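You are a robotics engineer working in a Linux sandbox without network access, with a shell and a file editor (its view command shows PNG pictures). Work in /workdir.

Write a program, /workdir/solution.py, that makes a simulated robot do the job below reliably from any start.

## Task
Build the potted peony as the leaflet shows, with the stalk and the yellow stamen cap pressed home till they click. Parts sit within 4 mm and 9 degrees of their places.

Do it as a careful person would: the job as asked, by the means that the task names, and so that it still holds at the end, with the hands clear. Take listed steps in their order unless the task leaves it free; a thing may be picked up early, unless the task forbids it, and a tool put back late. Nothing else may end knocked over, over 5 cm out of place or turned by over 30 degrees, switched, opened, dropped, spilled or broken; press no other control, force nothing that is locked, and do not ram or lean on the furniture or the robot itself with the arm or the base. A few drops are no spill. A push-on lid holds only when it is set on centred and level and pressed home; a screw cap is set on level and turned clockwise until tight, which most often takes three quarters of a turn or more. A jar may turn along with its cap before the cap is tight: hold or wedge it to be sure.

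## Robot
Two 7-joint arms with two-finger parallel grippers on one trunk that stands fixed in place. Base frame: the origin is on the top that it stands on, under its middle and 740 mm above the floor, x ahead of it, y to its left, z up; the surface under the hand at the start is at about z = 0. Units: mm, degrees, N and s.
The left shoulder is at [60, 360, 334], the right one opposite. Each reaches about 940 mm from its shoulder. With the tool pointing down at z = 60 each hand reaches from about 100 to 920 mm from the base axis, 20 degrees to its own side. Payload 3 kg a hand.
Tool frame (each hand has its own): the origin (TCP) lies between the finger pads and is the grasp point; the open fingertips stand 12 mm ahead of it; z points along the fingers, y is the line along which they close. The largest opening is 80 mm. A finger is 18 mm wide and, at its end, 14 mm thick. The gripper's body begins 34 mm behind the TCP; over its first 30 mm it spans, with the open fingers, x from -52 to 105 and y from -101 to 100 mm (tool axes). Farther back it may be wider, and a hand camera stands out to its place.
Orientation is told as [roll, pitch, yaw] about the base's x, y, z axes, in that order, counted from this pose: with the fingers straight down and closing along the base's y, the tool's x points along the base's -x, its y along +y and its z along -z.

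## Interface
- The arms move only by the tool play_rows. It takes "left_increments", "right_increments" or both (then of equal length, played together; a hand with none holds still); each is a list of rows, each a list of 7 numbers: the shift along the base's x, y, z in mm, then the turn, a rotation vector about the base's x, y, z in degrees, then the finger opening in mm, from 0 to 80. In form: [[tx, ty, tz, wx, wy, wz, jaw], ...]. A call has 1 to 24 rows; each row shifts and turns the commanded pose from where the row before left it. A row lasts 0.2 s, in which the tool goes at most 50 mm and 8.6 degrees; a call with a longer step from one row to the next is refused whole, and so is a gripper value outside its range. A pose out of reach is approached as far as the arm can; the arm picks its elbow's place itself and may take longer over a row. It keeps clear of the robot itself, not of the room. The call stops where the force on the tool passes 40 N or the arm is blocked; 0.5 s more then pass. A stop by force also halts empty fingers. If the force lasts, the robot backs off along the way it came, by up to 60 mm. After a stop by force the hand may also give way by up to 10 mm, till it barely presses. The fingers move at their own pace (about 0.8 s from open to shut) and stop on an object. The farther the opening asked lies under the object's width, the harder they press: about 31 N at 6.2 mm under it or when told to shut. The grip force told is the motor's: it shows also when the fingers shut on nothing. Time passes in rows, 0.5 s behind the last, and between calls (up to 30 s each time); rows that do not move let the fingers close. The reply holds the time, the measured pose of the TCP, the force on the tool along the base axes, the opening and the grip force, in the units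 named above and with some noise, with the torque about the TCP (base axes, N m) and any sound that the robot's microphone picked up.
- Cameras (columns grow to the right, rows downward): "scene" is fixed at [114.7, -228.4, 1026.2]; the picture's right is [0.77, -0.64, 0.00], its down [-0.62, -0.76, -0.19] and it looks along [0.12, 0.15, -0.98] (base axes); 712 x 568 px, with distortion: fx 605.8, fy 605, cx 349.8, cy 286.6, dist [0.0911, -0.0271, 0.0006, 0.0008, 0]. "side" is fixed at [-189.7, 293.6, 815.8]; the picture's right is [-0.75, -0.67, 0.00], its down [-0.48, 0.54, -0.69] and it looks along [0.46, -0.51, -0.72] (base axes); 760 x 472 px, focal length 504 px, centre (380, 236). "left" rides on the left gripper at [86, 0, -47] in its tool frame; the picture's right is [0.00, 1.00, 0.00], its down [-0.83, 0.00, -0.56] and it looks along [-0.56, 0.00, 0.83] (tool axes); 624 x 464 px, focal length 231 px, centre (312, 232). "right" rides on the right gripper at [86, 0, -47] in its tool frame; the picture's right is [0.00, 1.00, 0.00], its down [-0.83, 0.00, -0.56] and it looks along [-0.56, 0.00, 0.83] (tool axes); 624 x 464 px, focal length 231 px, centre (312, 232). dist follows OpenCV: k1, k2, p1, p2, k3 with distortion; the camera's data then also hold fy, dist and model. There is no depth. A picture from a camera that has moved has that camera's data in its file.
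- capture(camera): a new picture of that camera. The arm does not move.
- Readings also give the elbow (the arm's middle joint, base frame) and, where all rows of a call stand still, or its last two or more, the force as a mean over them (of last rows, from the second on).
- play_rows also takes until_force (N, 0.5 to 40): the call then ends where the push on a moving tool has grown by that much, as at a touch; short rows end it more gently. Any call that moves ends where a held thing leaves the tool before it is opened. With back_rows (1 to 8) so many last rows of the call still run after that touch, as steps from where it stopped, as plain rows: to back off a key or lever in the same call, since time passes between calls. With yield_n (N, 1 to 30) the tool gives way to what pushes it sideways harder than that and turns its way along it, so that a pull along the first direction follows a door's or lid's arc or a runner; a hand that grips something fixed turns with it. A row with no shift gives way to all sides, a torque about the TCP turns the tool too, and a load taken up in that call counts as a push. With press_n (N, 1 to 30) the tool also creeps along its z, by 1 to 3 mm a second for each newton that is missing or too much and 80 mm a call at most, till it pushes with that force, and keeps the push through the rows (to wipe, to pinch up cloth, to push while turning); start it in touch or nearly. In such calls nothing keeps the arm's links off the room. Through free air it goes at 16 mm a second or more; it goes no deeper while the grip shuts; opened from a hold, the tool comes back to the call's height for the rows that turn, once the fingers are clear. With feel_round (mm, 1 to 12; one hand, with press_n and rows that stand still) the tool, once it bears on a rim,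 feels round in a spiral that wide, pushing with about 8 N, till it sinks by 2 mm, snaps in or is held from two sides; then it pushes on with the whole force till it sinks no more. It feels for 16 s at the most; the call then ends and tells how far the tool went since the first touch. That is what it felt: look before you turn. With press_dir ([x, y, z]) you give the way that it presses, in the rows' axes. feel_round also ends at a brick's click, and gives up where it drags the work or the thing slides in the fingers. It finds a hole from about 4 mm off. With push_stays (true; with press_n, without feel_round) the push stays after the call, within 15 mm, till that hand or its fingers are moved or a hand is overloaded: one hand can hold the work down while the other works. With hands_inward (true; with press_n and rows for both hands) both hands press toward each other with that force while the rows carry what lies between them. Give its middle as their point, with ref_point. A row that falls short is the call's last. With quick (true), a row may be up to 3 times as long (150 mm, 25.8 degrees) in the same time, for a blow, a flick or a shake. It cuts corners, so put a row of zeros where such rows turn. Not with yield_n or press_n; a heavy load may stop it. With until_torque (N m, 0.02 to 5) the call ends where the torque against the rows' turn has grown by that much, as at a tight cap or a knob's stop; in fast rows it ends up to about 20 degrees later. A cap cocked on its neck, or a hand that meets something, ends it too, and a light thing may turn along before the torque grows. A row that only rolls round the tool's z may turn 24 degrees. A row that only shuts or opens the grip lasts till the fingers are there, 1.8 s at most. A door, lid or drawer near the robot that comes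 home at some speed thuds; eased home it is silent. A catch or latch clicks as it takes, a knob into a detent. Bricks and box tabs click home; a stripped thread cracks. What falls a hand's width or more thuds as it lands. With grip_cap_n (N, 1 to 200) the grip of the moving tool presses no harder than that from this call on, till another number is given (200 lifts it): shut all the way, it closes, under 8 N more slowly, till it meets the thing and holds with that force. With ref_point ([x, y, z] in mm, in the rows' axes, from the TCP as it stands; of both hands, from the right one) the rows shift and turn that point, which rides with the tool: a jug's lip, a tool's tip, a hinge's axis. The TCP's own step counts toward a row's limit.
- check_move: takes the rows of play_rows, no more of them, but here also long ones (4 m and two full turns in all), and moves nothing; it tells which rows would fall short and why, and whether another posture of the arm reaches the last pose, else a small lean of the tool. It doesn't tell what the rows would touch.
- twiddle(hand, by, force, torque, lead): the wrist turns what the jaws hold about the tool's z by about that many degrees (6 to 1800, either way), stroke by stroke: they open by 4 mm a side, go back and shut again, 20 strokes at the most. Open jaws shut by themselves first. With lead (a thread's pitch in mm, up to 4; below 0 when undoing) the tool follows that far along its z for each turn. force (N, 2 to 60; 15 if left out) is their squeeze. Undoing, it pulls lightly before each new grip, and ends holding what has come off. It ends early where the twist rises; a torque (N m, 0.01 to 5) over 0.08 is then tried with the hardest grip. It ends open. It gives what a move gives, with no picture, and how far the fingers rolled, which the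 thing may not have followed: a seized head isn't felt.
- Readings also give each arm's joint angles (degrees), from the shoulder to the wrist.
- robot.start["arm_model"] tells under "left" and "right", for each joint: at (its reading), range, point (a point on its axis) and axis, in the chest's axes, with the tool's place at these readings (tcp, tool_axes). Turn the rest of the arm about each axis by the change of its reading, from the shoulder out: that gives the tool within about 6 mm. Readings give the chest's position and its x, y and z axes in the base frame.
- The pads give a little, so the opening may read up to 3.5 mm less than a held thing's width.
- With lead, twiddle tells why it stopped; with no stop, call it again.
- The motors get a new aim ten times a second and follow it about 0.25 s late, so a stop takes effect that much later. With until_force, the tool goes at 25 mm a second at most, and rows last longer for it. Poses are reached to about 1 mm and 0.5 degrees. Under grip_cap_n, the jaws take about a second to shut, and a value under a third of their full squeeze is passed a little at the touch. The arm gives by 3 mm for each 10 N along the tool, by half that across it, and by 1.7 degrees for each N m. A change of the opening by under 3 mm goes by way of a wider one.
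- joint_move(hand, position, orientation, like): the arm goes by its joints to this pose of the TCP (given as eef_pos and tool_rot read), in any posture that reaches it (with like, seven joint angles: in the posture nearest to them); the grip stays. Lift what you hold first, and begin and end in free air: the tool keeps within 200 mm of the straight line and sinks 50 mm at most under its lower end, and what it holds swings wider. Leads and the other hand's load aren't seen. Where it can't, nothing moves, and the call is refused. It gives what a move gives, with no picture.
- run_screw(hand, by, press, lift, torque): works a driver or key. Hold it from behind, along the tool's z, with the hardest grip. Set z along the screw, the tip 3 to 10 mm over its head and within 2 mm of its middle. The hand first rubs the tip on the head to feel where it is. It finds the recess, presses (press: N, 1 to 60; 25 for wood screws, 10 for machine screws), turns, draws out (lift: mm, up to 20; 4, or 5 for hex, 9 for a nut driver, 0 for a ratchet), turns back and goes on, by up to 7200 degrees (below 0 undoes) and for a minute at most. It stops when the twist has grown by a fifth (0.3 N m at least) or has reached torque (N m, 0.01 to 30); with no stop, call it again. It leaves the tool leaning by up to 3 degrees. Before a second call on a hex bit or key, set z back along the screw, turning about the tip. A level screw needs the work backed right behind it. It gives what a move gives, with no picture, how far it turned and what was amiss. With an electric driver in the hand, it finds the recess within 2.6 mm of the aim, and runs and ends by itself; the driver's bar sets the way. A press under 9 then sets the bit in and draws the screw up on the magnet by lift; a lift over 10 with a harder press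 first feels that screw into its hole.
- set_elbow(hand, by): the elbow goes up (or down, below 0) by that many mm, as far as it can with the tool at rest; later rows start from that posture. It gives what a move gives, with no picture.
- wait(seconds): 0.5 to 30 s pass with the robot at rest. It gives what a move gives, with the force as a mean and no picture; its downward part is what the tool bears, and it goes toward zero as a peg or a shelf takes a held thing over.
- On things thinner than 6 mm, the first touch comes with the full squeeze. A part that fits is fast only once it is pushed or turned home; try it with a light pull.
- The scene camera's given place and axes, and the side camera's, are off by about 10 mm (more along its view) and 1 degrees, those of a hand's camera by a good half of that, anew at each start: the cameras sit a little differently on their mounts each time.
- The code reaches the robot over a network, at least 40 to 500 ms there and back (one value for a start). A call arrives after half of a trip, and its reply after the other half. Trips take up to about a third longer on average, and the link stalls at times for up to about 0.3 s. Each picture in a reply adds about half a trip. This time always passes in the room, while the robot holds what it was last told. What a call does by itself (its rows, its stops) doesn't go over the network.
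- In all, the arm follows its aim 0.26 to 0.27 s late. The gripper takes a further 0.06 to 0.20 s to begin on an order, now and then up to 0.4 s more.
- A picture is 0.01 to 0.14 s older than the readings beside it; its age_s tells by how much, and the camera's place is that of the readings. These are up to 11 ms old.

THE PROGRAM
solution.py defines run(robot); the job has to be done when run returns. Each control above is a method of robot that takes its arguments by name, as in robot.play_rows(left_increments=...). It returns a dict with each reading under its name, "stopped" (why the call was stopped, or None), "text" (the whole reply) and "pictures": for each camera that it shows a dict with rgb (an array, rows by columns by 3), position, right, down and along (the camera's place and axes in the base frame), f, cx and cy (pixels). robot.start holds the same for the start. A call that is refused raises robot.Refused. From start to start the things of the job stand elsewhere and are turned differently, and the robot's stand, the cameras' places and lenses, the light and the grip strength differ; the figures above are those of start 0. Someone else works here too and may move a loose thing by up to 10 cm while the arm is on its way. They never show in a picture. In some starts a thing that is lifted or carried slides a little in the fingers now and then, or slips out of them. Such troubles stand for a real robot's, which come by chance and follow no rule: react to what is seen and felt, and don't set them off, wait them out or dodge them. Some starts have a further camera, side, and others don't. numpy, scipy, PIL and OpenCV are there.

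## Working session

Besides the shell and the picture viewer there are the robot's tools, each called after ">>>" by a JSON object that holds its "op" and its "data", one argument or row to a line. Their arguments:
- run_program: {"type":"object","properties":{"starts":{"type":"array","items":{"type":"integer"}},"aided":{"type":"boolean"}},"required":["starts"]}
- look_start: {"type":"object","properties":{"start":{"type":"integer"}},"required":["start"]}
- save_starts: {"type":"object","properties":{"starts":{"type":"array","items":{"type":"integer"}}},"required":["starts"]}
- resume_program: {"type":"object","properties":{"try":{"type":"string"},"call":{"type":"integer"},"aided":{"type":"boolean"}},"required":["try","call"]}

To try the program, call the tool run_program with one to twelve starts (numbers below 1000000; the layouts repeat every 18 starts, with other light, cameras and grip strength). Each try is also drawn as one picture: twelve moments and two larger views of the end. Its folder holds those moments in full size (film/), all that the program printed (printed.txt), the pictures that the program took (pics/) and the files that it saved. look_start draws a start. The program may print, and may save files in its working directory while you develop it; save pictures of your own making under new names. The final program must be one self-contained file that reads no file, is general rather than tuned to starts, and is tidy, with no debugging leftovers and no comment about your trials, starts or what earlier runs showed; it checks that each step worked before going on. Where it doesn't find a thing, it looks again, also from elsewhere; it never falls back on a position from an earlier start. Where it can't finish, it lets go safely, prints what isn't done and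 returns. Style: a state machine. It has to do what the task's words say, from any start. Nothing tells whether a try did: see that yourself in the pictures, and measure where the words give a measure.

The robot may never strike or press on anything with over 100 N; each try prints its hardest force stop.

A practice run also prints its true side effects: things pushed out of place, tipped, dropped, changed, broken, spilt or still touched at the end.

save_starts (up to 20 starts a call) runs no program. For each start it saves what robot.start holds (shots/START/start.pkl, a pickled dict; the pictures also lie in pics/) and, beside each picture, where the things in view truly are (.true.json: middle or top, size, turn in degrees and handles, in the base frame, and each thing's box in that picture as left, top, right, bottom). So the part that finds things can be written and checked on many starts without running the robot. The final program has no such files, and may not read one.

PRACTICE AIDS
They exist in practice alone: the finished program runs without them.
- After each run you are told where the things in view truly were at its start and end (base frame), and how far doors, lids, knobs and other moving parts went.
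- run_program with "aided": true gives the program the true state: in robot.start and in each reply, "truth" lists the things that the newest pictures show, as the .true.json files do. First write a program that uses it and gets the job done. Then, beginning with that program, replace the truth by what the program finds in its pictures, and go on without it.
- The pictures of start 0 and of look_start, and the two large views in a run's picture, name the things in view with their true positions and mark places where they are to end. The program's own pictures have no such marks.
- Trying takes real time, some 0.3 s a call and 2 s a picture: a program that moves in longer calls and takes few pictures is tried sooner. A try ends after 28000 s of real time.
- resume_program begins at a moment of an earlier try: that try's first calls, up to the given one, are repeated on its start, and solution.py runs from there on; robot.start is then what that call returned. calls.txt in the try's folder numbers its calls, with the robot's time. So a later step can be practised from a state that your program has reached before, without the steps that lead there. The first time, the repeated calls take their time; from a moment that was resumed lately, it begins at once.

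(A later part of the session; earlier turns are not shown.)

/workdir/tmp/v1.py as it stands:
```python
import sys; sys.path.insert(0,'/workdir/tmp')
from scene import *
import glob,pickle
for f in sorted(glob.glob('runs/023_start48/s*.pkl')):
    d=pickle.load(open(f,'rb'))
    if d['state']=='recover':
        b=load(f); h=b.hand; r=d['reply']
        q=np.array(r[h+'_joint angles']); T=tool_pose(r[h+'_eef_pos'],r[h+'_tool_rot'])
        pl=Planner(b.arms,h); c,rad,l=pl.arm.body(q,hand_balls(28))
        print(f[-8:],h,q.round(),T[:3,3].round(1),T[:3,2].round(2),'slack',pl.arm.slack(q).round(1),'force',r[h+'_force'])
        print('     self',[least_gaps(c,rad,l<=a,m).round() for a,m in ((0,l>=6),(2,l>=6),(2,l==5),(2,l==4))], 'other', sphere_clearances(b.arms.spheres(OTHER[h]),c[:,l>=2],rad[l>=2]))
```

>>> {"op": "run_program", "data": {
  "starts": [48,7,9,17]
}}

```text
start 48: the program ran to its end; ended at 1588 s after 729 calls; force stops 0; side effects: none; picture: runs/025_start48/film.png
truly, at the start (base frame, mm): weighted pot middle [265.0, -97.0, 41.0], turned -169.0 degrees; large leaf spray middle [431.0, 80.0, 18.0], turned -90.0 degrees; stem sleeve middle [182.0, 55.0, 13.0], turned -170.0 degrees; small leaf spray middle [168.0, 172.0, 10.0], turned 58.0 degrees; stem sleeve middle [418.0, -90.0, 21.0], turned -113.0 degrees; calyx middle [293.0, 136.0, 15.0], turned -31.0 degrees; large petal ring middle [377.0, -251.0, 24.0], turned -76.0 degrees; medium petal ring middle [186.0, -341.0, 16.0], turned 88.0 degrees; small petal ring middle [208.0, -233.0, 16.0], turned 113.0 degrees; flower stalk middle [482.0, -351.0, 113.0], turned -90.0 degrees; stamen cap middle [434.0, -368.0, 18.0], turned -132.0 degrees; leaflet middle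 [626.0, -91.0, 133.0], turned -90.0 degrees; peony board middle [365.0, -100.0, 18.0], turned -90.0 degrees; teal t-shirt middle [493.0, -572.0, 26.0]; shirt basket middle [495.0, -580.0, 30.0], turned -90.0 degrees
truly, at the end (base frame, mm): weighted pot middle [265.0, -97.0, 41.0], turned -169.0 degrees; large leaf spray middle [254.0, -87.0, 110.0], turned 135.0 degrees; stem sleeve middle [264.0, -97.0, 169.0], turned 155.0 degrees; small leaf spray middle [267.0, -86.0, 151.0], turned 75.0 degrees; stem sleeve middle [266.0, -97.0, 129.0], turned 25.0 degrees; calyx middle [266.0, -96.0, 189.0], turned 43.0 degrees; large petal ring middle [265.0, -98.0, 212.0], turned -151.0 degrees; medium petal ring middle [186.0, -341.0, 16.0], turned 88.0 degrees; small petal ring middle [208.0, -233.0, 16.0], turned 113.0 degrees; flower stalk middle [265.0, -97.0, 149.0], turned -45.0 degrees; stamen cap middle [434.0, -368.0, 18.0], turned -132.0 degrees; folded teal t-shirt middle [450.0, 315.0, 31.0], turned -89.0 degrees; folded teal t-shirt middle [460.0, 319.0, 10.0], turned -91.0 degrees; teal t-shirt middle [493.0, -572.0, 26.0]
 round it: None
[1314.9 c624] recover ['medium petal ring'] left s111 cpu 286
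[1317.9 c626] find ['medium petal ring'] left s112 cpu 286
[1343.8 c640]   fit [99, 100] [1.05 1.06] [69. 69.] [138. 139. 138. 138.] [ 185.3 -340.2   -0.2] z[0.032 0.043 0.999]
[1343.8 c640]   fit [99, 100] [0.04 0.76] [57. 57.] [ -5. -20. -30. -16.] [ 186.5 -330.2   28.7] z[-0.24   0.088 -0.967]
[1343.8 c640] pick ['medium petal ring'] right s113 cpu 294
[1373.2 c647]   still at [0.58] [163] [0. 0. 0.]
[1381.7 c651]   beware left 439.10
medium petal ring: the fingers did not get round it: None
[1381.7 c651] recover ['medium petal ring'] left s114 cpu 304
[1385.3 c653] find ['medium petal ring'] left s115 cpu 305
[1406.7 c663]   fit [102, 103] [1.07 1.02] [69. 69.] [169. 168. 169. 168.] [ 185.4 -339.5   -0.3] z[ 0.01  -0.002  1.   ]
[1406.7 c663]   fit [102, 103] [0.13 0.69] [57. 57.] [ -9.  -9. -18.   2.] [ 196.6 -334.6   33.1] z[-0.304  0.096 -0.948]
[1406.7 c663] pick ['medium petal ring'] right s116 cpu 312
[1435.2 c670]   still at [0.73] [182] [0. 0. 0.]
[1442.0 c674]   beware left 422.50
medium petal ring: the fingers did not get round it: None
[1442.0 c674] recover ['medium petal ring'] left s117 cpu 323
[1444.7 c676] find ['medium petal ring'] left s118 cpu 323
[1456.0 c682]   fit [105, 106] [0.99 1.13] [69. 69.] [139. 138. 139. 139.] [ 185.6 -339.9   -0.3] z[-0.006  0.007  1.   ]
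[1456.0 c682]   fit [105, 106] [0.1  0.69] [57. 57.] [-19.   7. -26.  10.] [ 194.3 -333.6   34.2] z[-0.323 -0.305 -0.896]
[1456.0 c682] pick ['medium petal ring'] left s119 cpu 329
[1494.0 c693]   still at [0.53] [159] [0. 0. 0.]
[1501.8 c697]   beware left 403.32
medium petal ring: the fingers did not get round it: None
[1501.8 c697] recover ['medium petal ring'] left s120 cpu 340
[1505.3 c699] find ['medium petal ring'] left s121 cpu 340
[1519.3 c706]   fit [108, 109] [1.09 1.02] [69. 69.] [145. 145. 145. 145.] [ 185.1 -339.9   -0.7] z[0.022 0.016 1.   ]
[1519.3 c706]   fit [108, 109] [0.07 0.66] [57. 57.] [-16. -30. -28.  -2.] [ 187.1 -344.7   28.2] z[ 0.124  0.151 -0.981]
[1519.3 c706] pick ['medium petal ring'] left s122 cpu 346
[1566.5 c718]   still at [0.65] [182] [0. 0. 0.]
[1573.2 c722]   beware left 429.25
medium petal ring: the fingers did not get round it: None
[1573.2 c722] recover ['medium petal ring'] left s123 cpu 358
[1576.1 c724] finish ['medium petal ring'] left s124 cpu 358
Not done: medium petal ring, small petal ring, stamen cap
[1587.6 c729] cpu 356.88 pictures 110 MB 305

start 7: the program ran to its end; ended at 1679 s after 867 calls; force stops 0; side effects: none; picture: runs/025_start7/film.png
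truly, at the start (base frame, mm): weighted pot middle [213.0, -67.0, 40.0], turned -167.0 degrees; large leaf spray middle [431.0, 180.0, 18.0], turned -90.0 degrees; stem sleeve middle [287.0, 100.0, 21.0], turned 21.0 degrees; small leaf spray middle [258.0, 280.0, 12.0], turned -94.0 degrees; stem sleeve middle [191.0, 110.0, 13.0], turned 54.0 degrees; calyx middle [434.0, 2.0, 15.0], turned 94.0 degrees; large petal ring middle [435.0, -140.0, 24.0], turned -90.0 degrees; medium petal ring middle [272.0, -276.0, 24.0], turned -34.0 degrees; small petal ring middle [149.0, 180.0, 14.0], turned 148.0 degrees; flower stalk middle [481.0, -251.0, 113.0], turned -90.0 degrees; stamen cap middle [306.0, -146.0, 18.0], turned 43.0 degrees; leaflet middle [625.0, 0.0, 133.0], turned -90.0 degrees; teal t-shirt middle [493.0, -472.0, 26.0]; shirt basket middle [495.0, -480.0, 30.0], turned -90.0 degrees; folded teal t-shirt middle [450.0, 415.0, 31.0], turned -89.0 degrees
truly, at the end (base frame, mm): weighted pot middle [245.0, -46.0, 41.0], turned -170.0 degrees; large leaf spray middle [259.0, -38.0, 110.0], turned 31.0 degrees; stem sleeve middle [245.0, -46.0, 169.0], turned 112.0 degrees; small leaf spray middle [245.0, -33.0, 150.0], turned 90.0 degrees; stem sleeve middle [245.0, -45.0, 128.0], turned 160.0 degrees; calyx middle [244.0, -45.0, 189.0], turned 151.0 degrees; large petal ring middle [245.0, -45.0, 212.0], turned 133.0 degrees; medium petal ring middle [246.0, -45.0, 228.0], turned -102.0 degrees; small petal ring middle [245.0, -46.0, 241.0], turned 73.0 degrees; flower stalk middle [245.0, -46.0, 149.0], turned -45.0 degrees; stamen cap middle [245.0, -46.0, 255.0], turned 147.0 degrees; folded teal t-shirt middle [450.0, 415.0, 31.0], turned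 -89.0 degrees; teal t-shirt middle [493.0, -472.0, 26.0]; folded teal t-shirt middle [460.0, 419.0, 10.0], turned -91.0 degrees; shirt basket middle [495.0, -480.0, 30.0], turned -90.0 degrees
 15 [ 0.05 -0.14  0.3 ] 0.00
[1561.9 c801] deliver ['stamen cap'] right s142 cpu 316
[1561.9 c801] carry ['stamen cap'] right s143 cpu 316
[1567.3 c804] aim ['stamen cap'] right s144 cpu 316
[1579.9 c812]   fit [127, 128] [0.52 0.48] [42. 42.] [17.] [245.3 -45.6   8.9] z[ 0. -0.  1.]
[1579.9 c812]   eyes [(58, 135), (123, 134)]
[1579.9 c812]   plant sought 0.33 528 [245.  -45.5   6.3] z[ 0. -0.  1.]
stamen cap: the plant is not where it was seen
[1579.9 c812] recover ['stamen cap'] right s145 cpu 320
[1579.9 c812] deliver ['stamen cap'] right s146 cpu 320
[1579.9 c812] carry ['stamen cap'] right s147 cpu 320
[1591.2 c816] aim ['stamen cap'] right s148 cpu 320
[1599.6 c822]   fit [129, 130] [0.44 0.56] [42. 42.] [17.] [245.6 -44.2   9.8] z[ 0. -0.  1.]
[1599.6 c822]   eyes [(38, 141), (82, 134)]
[1599.6 c822]   plant sought 0.27 528 [245.  -42.    6.3] z[ 0. -0.  1.]
stamen cap: the plant is not where it was seen
[1599.6 c822] recover ['stamen cap'] right s149 cpu 324
[1599.6 c822] deliver ['stamen cap'] right s150 cpu 324
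[1599.6 c822] carry ['stamen cap'] right s151 cpu 324
[1608.5 c825] aim ['stamen cap'] right s152 cpu 325
[1617.4 c832]   fit [131, 132] [0.44 0.47] [42. 42.] [13.] [245.4 -46.6   7.8] z[-0. -0.  1.]
[1617.4 c832]   fit [131, 132] [0.75 0.68] [53. 56.] [46. 47. 47. 47.] [244.9 -46.  315. ] z[0.013 0.103 0.995]
[1617.4 c832]   eyes [(58, 138), (100, 135)]
[1617.4 c832]   in hand [-0.04 -0.19 -0.74] tilt 0.06 tcp r,h 0.17 22.26 lean 0.06 was 0.00
[1617.4 c832]   plant [ 0.3  -1.11  1.43] [245.32 -46.64 253.76]
[1617.4 c832] thread ['stamen cap'] right s153 cpu 328
[1628.0 c837]   threaded 7 6.82 [-0.2, -0.3, 0.7] 14.50
[1629.0 c838] release ['stamen cap'] right s154 cpu 328
[1632.9 c841] check ['stamen cap'] right s155 cpu 328
[1643.2 c849]   fit [133, 134] [0.75 0.75] [79. 80.] [58.] [245.  -45.4 246.8] z[0.006 0.009 1.   ]
[1643.2 c849]   seat [-0.35  1.23  2.56] 0.59 -0.00
[1643.2 c849] press_home ['stamen cap'] right s156 cpu 329
[1657.6 c856] heard snap
[1657.6 c856]   pressed [ 0.38 -0.16 11.04] [1.0, 0.1, 2.0]
[1659.8 c857]   pressed [-0.02 -0.06 11.04] [0.3, 0.0, 1.0]
[1661.5 c858] check ['stamen cap'] right s157 cpu 330
[1675.3 c866]   fit [135, 136] [0.78 0.66] [79. 79.] [61.] [244.9 -45.7 245.4] z[0.014 0.011 1.   ]
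[1675.3 c866]   seat [-0.43  0.93  1.12] 1.00 0.02
[1675.3 c866] next_part ['stamen cap'] right s158 cpu 331
[1675.3 c866] finish [] right s159 cpu 331
The peony is built.
[1678.9 c867] cpu 329.98 pictures 136 MB 416

start 9: the program ran to its end; ended at 1823 s after 936 calls; force stops 0; side effects: none; picture: runs/025_start9/film.png
truly, at the start (base frame, mm): weighted pot middle [345.0, 0.0, 41.0], turned -90.0 degrees; large leaf spray middle [431.0, 180.0, 18.0], turned -90.0 degrees; stem sleeve middle [245.0, 79.0, 21.0], turned -89.0 degrees; small leaf spray middle [260.0, 256.0, 18.0], turned 158.0 degrees; stem sleeve middle [429.0, -21.0, 21.0], turned -60.0 degrees; calyx middle [250.0, -29.0, 15.0], turned 36.0 degrees; large petal ring middle [435.0, -140.0, 24.0], turned -90.0 degrees; medium petal ring middle [219.0, -327.0, 16.0], turned 35.0 degrees; small petal ring middle [161.0, -10.0, 14.0], turned 164.0 degrees; flower stalk middle [482.0, -251.0, 113.0], turned -90.0 degrees; stamen cap middle [207.0, -136.0, 8.0], turned 93.0 degrees; leaflet middle [625.0, 0.0, 133.0], turned -90.0 degrees; teal t-shirt middle [493.0, -472.0, 26.0]; shirt basket middle [495.0, -480.0, 30.0], turned -90.0 degrees; folded teal t-shirt middle [450.0, 415.0, 31.0], turned -89.0 degrees; folded teal t-shirt middle [460.0, 420.0, 10.0], turned -91.0 degrees
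truly, at the end (base frame, mm): weighted pot middle [345.0, 0.0, 41.0], turned -90.0 degrees; large leaf spray middle [360.0, -6.0, 110.0], turned -26.0 degrees; stem sleeve middle [345.0, 0.0, 128.0], turned -98.0 degrees; small leaf spray middle [334.0, 5.0, 150.0], turned 152.0 degrees; stem sleeve middle [346.0, 0.0, 169.0], turned -21.0 degrees; calyx middle [345.0, -2.0, 189.0], turned -94.0 degrees; large petal ring middle [345.0, 0.0, 212.0], turned -44.0 degrees; medium petal ring middle [345.0, 1.0, 228.0], turned -142.0 degrees; small petal ring middle [346.0, 0.0, 241.0], turned 107.0 degrees; flower stalk middle [345.0, 0.0, 149.0], turned -45.0 degrees; stamen cap middle [345.0, 0.0, 255.0], turned -159.0 degrees; folded teal t-shirt middle [450.0, 415.0, 31.0], turned -89.0 degrees; teal t-shirt middle [493.0, -472.0, 26.0]; folded teal t-shirt middle [460.0, 420.0, 10.0], turned -91.0 degrees; shirt basket middle [495.0, -480.0, 30.0], turned -90.0 degrees
6] [93] [-1.  0.  0.]
[1685.5 c860]   shut 14.70 16 [-0.18 -1.   -1.08] 24.00
[1688.3 c862] deliver ['stamen cap'] right s133 cpu 313
[1688.3 c862] carry ['stamen cap'] right s134 cpu 313
[1688.3 c862] move_aside ['stamen cap'] right s135 cpu 314
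[1688.3 c863] refused right [ 95.  21. -22. 157. 122. -18. -18.] [ 79.   0. -16. 169.  88.  -7. -31.]
[1693.8 c866] refused right [ 81.   0. -18. 169.  88.  -7. -32.] [ 32.  13. -15. 154.  68.  50.  10.]
[1706.5 c873] find ['stamen cap'] right s136 cpu 316
[1717.2 c880]   fit [127, 128] [0.97 0.96] [78. 77.] [106. 106. 106. 106.] [ 346.4 -202.1    7.7] z[-0.016  0.012  1.   ]
[1717.2 c880]   bore 1.02
[1717.2 c880] pick ['stamen cap'] right s137 cpu 320
[1727.9 c884]   still at [0.84] [93] [0. 0. 0.]
[1734.8 c888]   shut 14.00 15 [-0.1   0.98 -0.3 ] 0.00
[1737.6 c890] deliver ['stamen cap'] right s138 cpu 321
[1737.6 c890] carry ['stamen cap'] right s139 cpu 321
[1740.1 c892] refused right [-10.  -7.  49. 142. 118.  -9. -18.] [  5. -12.  40. 138.  64.  26. -32.]
[1747.2 c896] aim ['stamen cap'] right s140 cpu 322
[1756.1 c902]   fit [130, 131] [0.58 0.55] [42. 42.] [22.] [345.6   0.6   9.4] z[-0.  0.  1.]
[1756.1 c902]   fit [130, 131] [0.63 0.76] [51. 43.] [33. 34. 33. 30.] [345.3   1.1 317.4] z[0.024 0.022 0.999]
[1756.1 c902]   eyes [(80, 123), (38, 121)]
[1756.1 c902]   in hand [-1.59 -0.3  -1.52] tilt 0.04 tcp r,h 1.73 21.48 lean 0.04 was 0.00
[1756.1 c902]   plant [0.36 0.95 1.22] [345.53   0.66 255.41]
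[1756.1 c902] thread ['stamen cap'] right s141 cpu 326
[1766.3 c906]   threaded 7 6.18 [-1.0, -0.3, -0.2] 13.90
[1766.3 c906] release ['stamen cap'] right s142 cpu 326
[1770.3 c909] check ['stamen cap'] right s143 cpu 326
[1784.6 c919]   fit [132, 133] [0.74 0.67] [80. 80.] [64.] [344.9  -0.1 246.7] z[-0.005 -0.002  1.   ]
[1784.6 c919]   seat [-0.58 -0.79  0.79] 0.31 0.25
[1784.6 c919] press_home ['stamen cap'] right s144 cpu 327
[1800.9 c925] heard snap
[1800.9 c925]   pressed [0.37 0.14 9.19] [-0.4, 0.7, 1.4]
[1802.7 c926]   beware right 272.38
[1802.7 c926]   pressed [0.97 1.04 9.49] [-2.1, -2.3, 19.8]
[1804.8 c927]   beware right 278.40
[1804.8 c927] check ['stamen cap'] right s145 cpu 328
[1818.9 c935]   fit [134, 135] [0.69 0.75] [79. 79.] [62.] [345.2   0.1 245.9] z[-0.024  0.022  0.999]
[1818.9 c935]   seat [-0.31 -0.55 -0.04] 1.89 0.10
[1818.9 c935] next_part ['stamen cap'] right s146 cpu 329
[1818.9 c935] finish [] right s147 cpu 329
The peony is built.
[1822.5 c936] cpu 327.04 pictures 135 MB 304

start 17: the program ran to its end; ended at 1348 s after 803 calls; force stops 0; side effects: none; picture: runs/025_start17/film.png
truly, at the start (base frame, mm): weighted pot middle [345.0, 0.0, 41.0], turned -90.0 degrees; large leaf spray middle [431.0, 180.0, 18.0], turned -90.0 degrees; stem sleeve middle [261.0, 289.0, 13.0], turned 170.0 degrees; small leaf spray middle [462.0, 43.0, 18.0], turned -19.0 degrees; stem sleeve middle [386.0, -241.0, 21.0], turned 6.0 degrees; calyx middle [248.0, 78.0, 15.0], turned -113.0 degrees; large petal ring middle [435.0, -140.0, 24.0], turned -90.0 degrees; medium petal ring middle [298.0, -185.0, 24.0], turned -170.0 degrees; small petal ring middle [155.0, 8.0, 14.0], turned -29.0 degrees; flower stalk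 middle [482.0, -251.0, 113.0], turned -90.0 degrees; stamen cap middle [440.0, -233.0, 18.0], turned -87.0 degrees; leaflet middle [625.0, 0.0, 133.0], turned -90.0 degrees; teal t-shirt middle [493.0, -472.0, 26.0]; shirt basket middle [495.0, -480.0, 30.0], turned -90.0 degrees; folded teal t-shirt middle [450.0, 415.0, 31.0], turned -89.0 degrees; peony board middle [365.0, 0.0, 18.0], turned -90.0 degrees
truly, at the end (base frame, mm): weighted pot middle [345.0, 0.0, 41.0], turned -90.0 degrees; large leaf spray middle [331.0, 7.0, 110.0], turned 150.0 degrees; stem sleeve middle [345.0, 0.0, 169.0], turned -149.0 degrees; small leaf spray middle [356.0, -5.0, 150.0], turned -29.0 degrees; stem sleeve middle [345.0, 0.0, 128.0], turned 50.0 degrees; calyx middle [345.0, 2.0, 189.0], turned 109.0 degrees; large petal ring middle [345.0, -1.0, 212.0], turned -60.0 degrees; medium petal ring middle [346.0, -1.0, 228.0], turned 126.0 degrees; small petal ring middle [344.0, 0.0, 241.0], turned 46.0 degrees; flower stalk middle [345.0, 0.0, 149.0], turned -61.0 degrees; stamen cap middle [345.0, 0.0, 255.0], turned 26.0 degrees; folded teal t-shirt middle [450.0, 415.0, 31.0], turned -89.0 degrees; teal t-shirt middle [493.0, -472.0, 26.0]; folded teal t-shirt middle [460.0, 419.0, 10.0], turned -91.0 degrees; shirt basket middle [495.0, -480.0, 30.0], turned -90.0 degrees
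ll petal ring'] left s123 cpu 265
[1231.5 c728] check ['small petal ring'] left s124 cpu 265
[1242.5 c737]   fit [122, 123] [0.74 0.88] [69. 69.] [89.] [343.6  -0.2 227.7] z[ 0.041 -0.019  0.999]
[1242.5 c737]   seat [-1.29 -0.45 -0.5 ] 2.60 -0.30
[1242.5 c737] next_part ['small petal ring'] left s125 cpu 266
[1242.5 c737] find ['stamen cap'] left s126 cpu 266
[1253.8 c745]   fit [124, 125] [0.9  1.05] [77. 77.] [106. 106. 106. 106.] [ 440.  -233.1    7.8] z[-0.007  0.003  1.   ]
[1253.8 c745]   bore 1.13
[1253.8 c745] pick ['stamen cap'] right s127 cpu 271
[1253.8 c745] MISCHIEF stamen cap [-73.1 179.6   0. ] 0 0
[1260.2 c746] MISCHIEF stamen cap [-73.1 179.6   0. ] 12 0
[1260.2 c746] MISCHIEF stamen cap [-73.1 179.6   0. ] 25 0
[1260.2 c746] MISCHIEF stamen cap [-73.1 179.6   0. ] 40 0
[1265.6 c750]   still at [0.82] [93] [0. 0. 0.]
[1272.9 c756]   shut 14.40 15 [-0.27  0.65 -0.1 ] 0.00
[1275.2 c758] deliver ['stamen cap'] right s128 cpu 273
[1275.2 c758] carry ['stamen cap'] right s129 cpu 273
[1281.1 c761] aim ['stamen cap'] right s130 cpu 273
[1288.5 c767]   fit [127, 128] [0.57 0.67] [42. 42.] [27.] [344.7   0.1   8.6] z[ 0. -0.  1.]
[1288.5 c767]   fit [127, 128] [0.63 0.68] [56. 47.] [37. 31. 32. 38.] [345.1   1.3 318. ] z[0.067 0.063 0.996]
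[1288.5 c767]   eyes [(81, 129), (40, 126)]
[1288.5 c767]   in hand [-1.29 -0.07 -1.56] tilt 0.09 tcp r,h 1.32 21.44 lean 0.09 was 0.00
[1288.5 c767]   plant [-0.19 -0.14  0.92] [344.72   0.12 254.59]
[1288.5 c767] thread ['stamen cap'] right s131 cpu 277
[1298.4 c772]   threaded 7 7.03 [-0.1, 0.0, -0.6] 14.40
[1298.4 c772] release ['stamen cap'] right s132 cpu 277
[1301.7 c775] check ['stamen cap'] right s133 cpu 277
[1311.3 c783]   fit [129, 130] [0.68 0.71] [80. 80.] [57.] [344.4  -0.  246.6] z[0.001 0.005 1.   ]
[1311.3 c783]   seat [-0.34 -0.13  1.47] 0.27 -0.21
[1311.3 c783] press_home ['stamen cap'] right s134 cpu 278
[1327.9 c791] heard snap
[1327.9 c791]   pressed [ 0.48  0.18 10.11] [-0.8, -0.3, 1.4]
[1329.7 c792]   beware right 269.84
[1329.7 c792]   pressed [ 0.08  0.38 10.01] [-0.6, -2.2, 20.5]
[1331.3 c793]   beware right 276.09
[1331.3 c793] check ['stamen cap'] right s135 cpu 279
[1344.6 c802]   fit [131, 132] [0.7  0.76] [79. 80.] [65.] [345.1  -0.3 245.8] z[-0.019  0.016  1.   ]
[1344.6 c802]   seat [ 0.34 -0.43  0.71] 1.44 -0.36
[1344.6 c802] next_part ['stamen cap'] right s136 cpu 280
[1344.6 c802] finish [] right s137 cpu 280
The peony is built.
[1347.6 c803] cpu 278.20 pictures 132 MB 303
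```

```bash
cd /workdir; for d in runs/025_*; do echo == $d; grep -E '^[^[]|MISCHIEF|pushed|make_room|STOPPED|beware|joints off|thud' $d/printed.txt | cut -c1-150 | uniq | head -50; done
```

```text
== runs/025_start17
[236.8 c141] heard thud
[310.9 c188] heard thud
[397.8 c237] heard thud
[512.6 c313] MISCHIEF calyx [ 37.03 -31.08   0.  ] 0 156
[537.9 c320]   pushed calyx [ 37.03 -31.08   0.  ] [ 0.47  1.13 -0.42] [-0.5, -0.7, 1.0]
calyx: it has moved
calyx: it is not where it was seen
[637.1 c370] joints off left [  5.75  -2.21  -1.07 122.48  16.    88.84  25.  ] [-15.75  -0.09  15.57   0.02   0.4    0.16  -0.4 ]
[710.2 c414] STOPPED joint_move stopped (left hand): the held thing left the tool; the commanded pose  [([344.7, 180.2, 98.0], 0.0)] None
[710.2 c414] joints off left [ -78.37   37.29   70.76  152.18 -100.64    5.47 -127.42] [ 40.77 -21.99 -24.86   2.22 -23.76 -13.17  16.02]
calyx: the left arm was stopped on its way: stopped (left hand): the held thing left the tool; the commanded pose is now the measured one
[785.2 c464] STOPPED play_rows stopped in row 3 (left hand): the held thing left the tool; the comman [([337.9, 157.0, 75.9], 0.0)] None
calyx: the left hand was stopped as it drew back
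[1253.8 c745] MISCHIEF stamen cap [-73.1 179.6   0. ] 0 0
[1260.2 c746] MISCHIEF stamen cap [-73.1 179.6   0. ] 12 0
[1260.2 c746] MISCHIEF stamen cap [-73.1 179.6   0. ] 25 0
[1260.2 c746] MISCHIEF stamen cap [-73.1 179.6   0. ] 40 0
[1329.7 c792]   beware right 269.84
[1331.3 c793]   beware right 276.09
The peony is built.
== runs/025_start48
[296.6 c147] heard thud
[326.4 c166] MISCHIEF lower sleeve [-96.04  -4.58   0.  ] 0 93
[345.5 c173]   pushed lower sleeve [-96.04  -4.58   0.  ] [46.48  2.43  3.98] [-2.0, 0.1, 3.5]
lower sleeve: it is not where it was seen
[428.4 c215] heard thud
[664.1 c339] MISCHIEF calyx [ -17.64 -157.8     0.  ] 0 89
[694.2 c346]   pushed calyx [ -17.64 -157.8     0.  ] [-2.07  1.75  0.15] [-0.9, -0.5, 0.1]
calyx: it is not where it was seen
[951.9 c471]   beware right 28.13
medium petal ring: the fingers did not get round it: None
[1010.4 c495]   beware left 409.72
medium petal ring: the fingers did not get round it: None
[1076.2 c524]   beware left 420.05
medium petal ring: the fingers did not get round it: None
[1141.2 c549]   beware left 433.11
medium petal ring: the fingers did not get round it: None
[1198.5 c572]   beware left 402.85
medium petal ring: the fingers did not get round it: None
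[1256.5 c598]   beware left 428.15
medium petal ring: the fingers did not get round it: None
[1314.9 c624]   beware left 396.50
medium petal ring: the fingers did not get round it: None
[1381.7 c651]   beware left 439.10
medium petal ring: the fingers did not get round it: None
[1442.0 c674]   beware left 422.50
medium petal ring: the fingers did not get round it: None
[1501.8 c697]   beware left 403.32
medium petal ring: the fingers did not get round it: None
[1573.2 c722]   beware left 429.25
medium petal ring: the fingers did not get round it: None
Not done: medium petal ring, small petal ring, stamen cap
== runs/025_start7
[140.1 c75]   pushed pot [23.85 19.54  0.  ] [-0.85  1.33 -0.29] [-1.2, -1.4, -0.5]
[332.8 c178] heard thud
[441.8 c238] heard thud
[566.9 c304] MISCHIEF upper sleeve [-25.95 -91.02   0.  ] 0 187
[586.2 c310]   pushed upper sleeve [-25.95 -91.02   0.  ] [18.35 69.27  1.23] [-0.6, 0.5, 1.5]
[657.2 c350] heard thud
[691.1 c369] MISCHIEF calyx [-114.06  -27.63    0.  ] 0 18
[719.0 c377]   pushed calyx [-114.06  -27.63    0.  ] [-0.66  1.61  0.15] [-1.3, -0.3, 0.0]
calyx: the fingers did not shut on it
[770.4 c402]   beware right 300.91
calyx: it is not where it was seen
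[1030.7 c541] joints off right [  54.18    0.11  -52.15  149.9  -118.16  -17.27   91.43] [-31.88  -0.11  31.85  -0.     0.06   0.07   0.07]
[1127.8 c590] joints off left [  95.73    3.53  -51.42  161.46 -150.53  -12.47 -195.  ] [-17.83  -0.83  20.12  -0.76  -6.77   0.37   8.8 ]
[1209.0 c641] MISCHIEF stamen cap [-30.94  50.8    0.  ] 0 133
[1226.9 c648]   pushed stamen cap [-30.94  50.8    0.  ] [ 22.69 -34.12   3.58] [-0.3, 0.4, 1.2]
stamen cap: the plant is not where it was seen
The peony is built.
== runs/025_start9
[347.0 c181] heard thud
[379.9 c199] MISCHIEF lower sleeve [ 35.92 143.18   0.  ] 0 101
[390.3 c201] MISCHIEF lower sleeve [ 35.92 143.18   0.  ] 12 101
[413.1 c210]   pushed lower sleeve [ 33.   131.54   0.  ] [1.61 0.78 0.15] [-0.1, -0.6, -0.1]
[440.8 c221] joints off right [  1.35  -0.69  22.31 120.94 -39.13  44.12  68.24] [ 25.35   0.09 -25.31  -0.04  -0.37   0.08   0.36]
lower sleeve: it is not where it was seen
[569.5 c294] heard thud
[728.2 c375] MISCHIEF upper sleeve [50.4  66.21  0.  ] 0 130
[745.9 c381]   pushed upper sleeve [50.4  66.21  0.  ] [-22.19 -29.57   0.93] [0.5, -1.2, -0.3]
upper sleeve: it is not where it was seen
[864.8 c454] MISCHIEF calyx [23.78  7.38  0.  ] 0 13
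[885.4 c460]   pushed calyx [23.78  7.38  0.  ] [ 0.46  0.35 -0.75] [0.1, -0.5, 1.0]
[965.1 c498] heard thud
[965.1 c498] STOPPED joint_move stopped (right hand): the held thing left the tool; the commanded pose [([209.7, -66.7, 139.4], 0.2)] None
calyx: the right arm was stopped on its way: stopped (right hand): the held thing left the tool; the commanded pose is now the measured one
[1314.1 c674] joints off right [ 78.31   0.47 -36.27 168.   104.35  20.04  13.58] [-20.91  -0.17  21.07   0.     0.55  -0.54  -0.18]
[1319.5 c681]   beware right 32.85
[1551.3 c810]   beware right 38.37
[1802.7 c926]   beware right 272.38
[1804.8 c927]   beware right 278.40
The peony is built.
```

```bash
cd /workdir; sed -i 's/023_start48/025_start48/' tmp/v1.py; OMP_NUM_THREADS=1 python3 tmp/v1.py | grep -v ^state
```

```text
s041.pkl right [ 30.  14.   4. 142.  36.  34. -32.] [417.7 -87.8  90.2] [-0.25  0.25 -0.94] slack 32.1 force [-0.3, -0.3, 0.8]
     self [array([269.]), array([261.]), array([128.]), array([38.])] other [45.]
s072.pkl right [ 54.  26.   4. 124.  10.  62. -76.] [277.1  34.9  75.6] [-0.42 -0.33 -0.85] slack 50.4 force [0.0, -0.2, 0.6]
     self [array([320.]), array([320.]), array([162.]), array([38.])] other [45.]
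s093.pkl right [-88.  35.  57. 160. 149. -22. -15.] [ 197.3 -384.6   51.8] [-0.11  0.43 -0.9 ] slack 10.9 force [0.1, -0.3, -0.2]
     self [array([28.]), array([28.]), array([88.]), array([38.])] other [45.]
s096.pkl left [ 72.  52.  -1.  82.  34.  53. -31.] [ 231.7 -329.7   52.2] [-0.42 -0.11 -0.9 ] slack 46.9 force [-0.1, 0.5, -0.1]
     self [array([505.]), array([410.]), array([211.]), array([38.])] other [20.7]
s099.pkl left [ 66.  56.   7.  74.  22.  59. -30.] [ 232.6 -337.2   53.3] [-0.44 -0.03 -0.9 ] slack 42.8 force [0.1, -0.3, -1.5]
     self [array([520.]), array([420.]), array([215.]), array([38.])] other [29.32]
s102.pkl left [ 67.  63.   6.  60.  18.  71. -39.] [ 233.  -349.1   55.9] [-0.43  0.08 -0.9 ] slack 35.8 force [-0.3, -0.3, 0.2]
     self [array([546.]), array([433.]), array([219.]), array([38.])] other [27.96]
s105.pkl left [ 72.  49.  -0.  86.  36.  50. -23.] [ 231.2 -322.3   56.8] [-0.41 -0.15 -0.9 ] slack 49.6 force [0.3, 0.4, 0.7]
     self [array([497.]), array([403.]), array([207.]), array([38.])] other [21.14]
s108.pkl left [ 69.  60.   3.  66.  23.  67. -38.] [ 234.  -345.    56.3] [-0.43  0.03 -0.9 ] slack 39.2 force [-0.4, 0.8, -0.3]
     self [array([536.]), array([428.]), array([218.]), array([38.])] other [25.92]
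s111.pkl left [ 70.  48.   2.  90.  37.  45. -19.] [ 229.1 -317.6   56.5] [-0.4  -0.19 -0.9 ] slack 51.4 force [1.2, 0.4, -0.4]
     self [array([489.]), array([396.]), array([204.]), array([38.])] other [20.16]
s114.pkl left [ 72.  73.  -2.  41.  21.  84. -46.] [ 231.9 -358.    57.4] [-0.41  0.16 -0.9 ] slack 26.4 force [-0.2, 0.3, 0.0]
     self [array([568.]), array([439.]), array([216.]), array([38.])] other [34.46]
s117.pkl left [  39.   70.   48.   73.  -24.   60. -191.] [ 232.8 -338.9   54.2] [-0.44 -0.03 -0.9 ] slack 18.2 force [-0.3, 0.3, -0.7]
     self [array([545.]), array([423.]), array([215.]), array([38.])] other [33.45]
s120.pkl left [  48.   55.   29.   87.    4.   45. -189.] [ 231.4 -325.2   55.1] [-0.41 -0.14 -0.9 ] slack 19.6 force [0.1, -0.2, -0.2]
     self [array([506.]), array([403.]), array([207.]), array([38.])] other [34.46]
s123.pkl left [  43.   71.   46.   66.  -22.   67. -195.] [ 233.8 -343.1   53.6] [-0.44  0.03 -0.9 ] slack 13.6 force [0.0, 1.0, -0.1]
     self [array([561.]), array([429.]), array([218.]), array([38.])] other [33.28]
```

```bash
cd /workdir; ls; wc -l src/*; cat build.py
```

```text
build.py
dev
pics
runs
shots
solution.py
src
start0
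tmp
   195 src/10_geometry.py
   145 src/20_arm.py
   131 src/30_camera.py
   181 src/34_outline.py
   211 src/36_parts.py
   469 src/40_motion.py
   204 src/50_survey.py
   765 src/60_builder.py
    53 src/dev_collect.py
    40 src/dev_probe.py
    32 src/dev_push.py
   129 src/dev_tail.py
  2555 total
import sys,glob,re
mode=sys.argv[1]
extra=sys.argv[2:]
files=sorted(glob.glob('/workdir/src/[0-9]*.py'))
s=''.join(open(f).read() for f in files)
if mode=='final':
    s=''.join(l for l in s.splitlines(True) if not l.rstrip().endswith('#DBG'))
    open('/workdir/solution.py','w').write(s.rstrip('\n')+'\n')
else:
    s+=''.join(open(f).read() for f in extra)+open('/workdir/src/dev_tail.py').read()
    open('/workdir/solution.py' if mode=='dev' else '/workdir/tmp/prog.py','w').write(s)
compile(s,'solution','exec')
```

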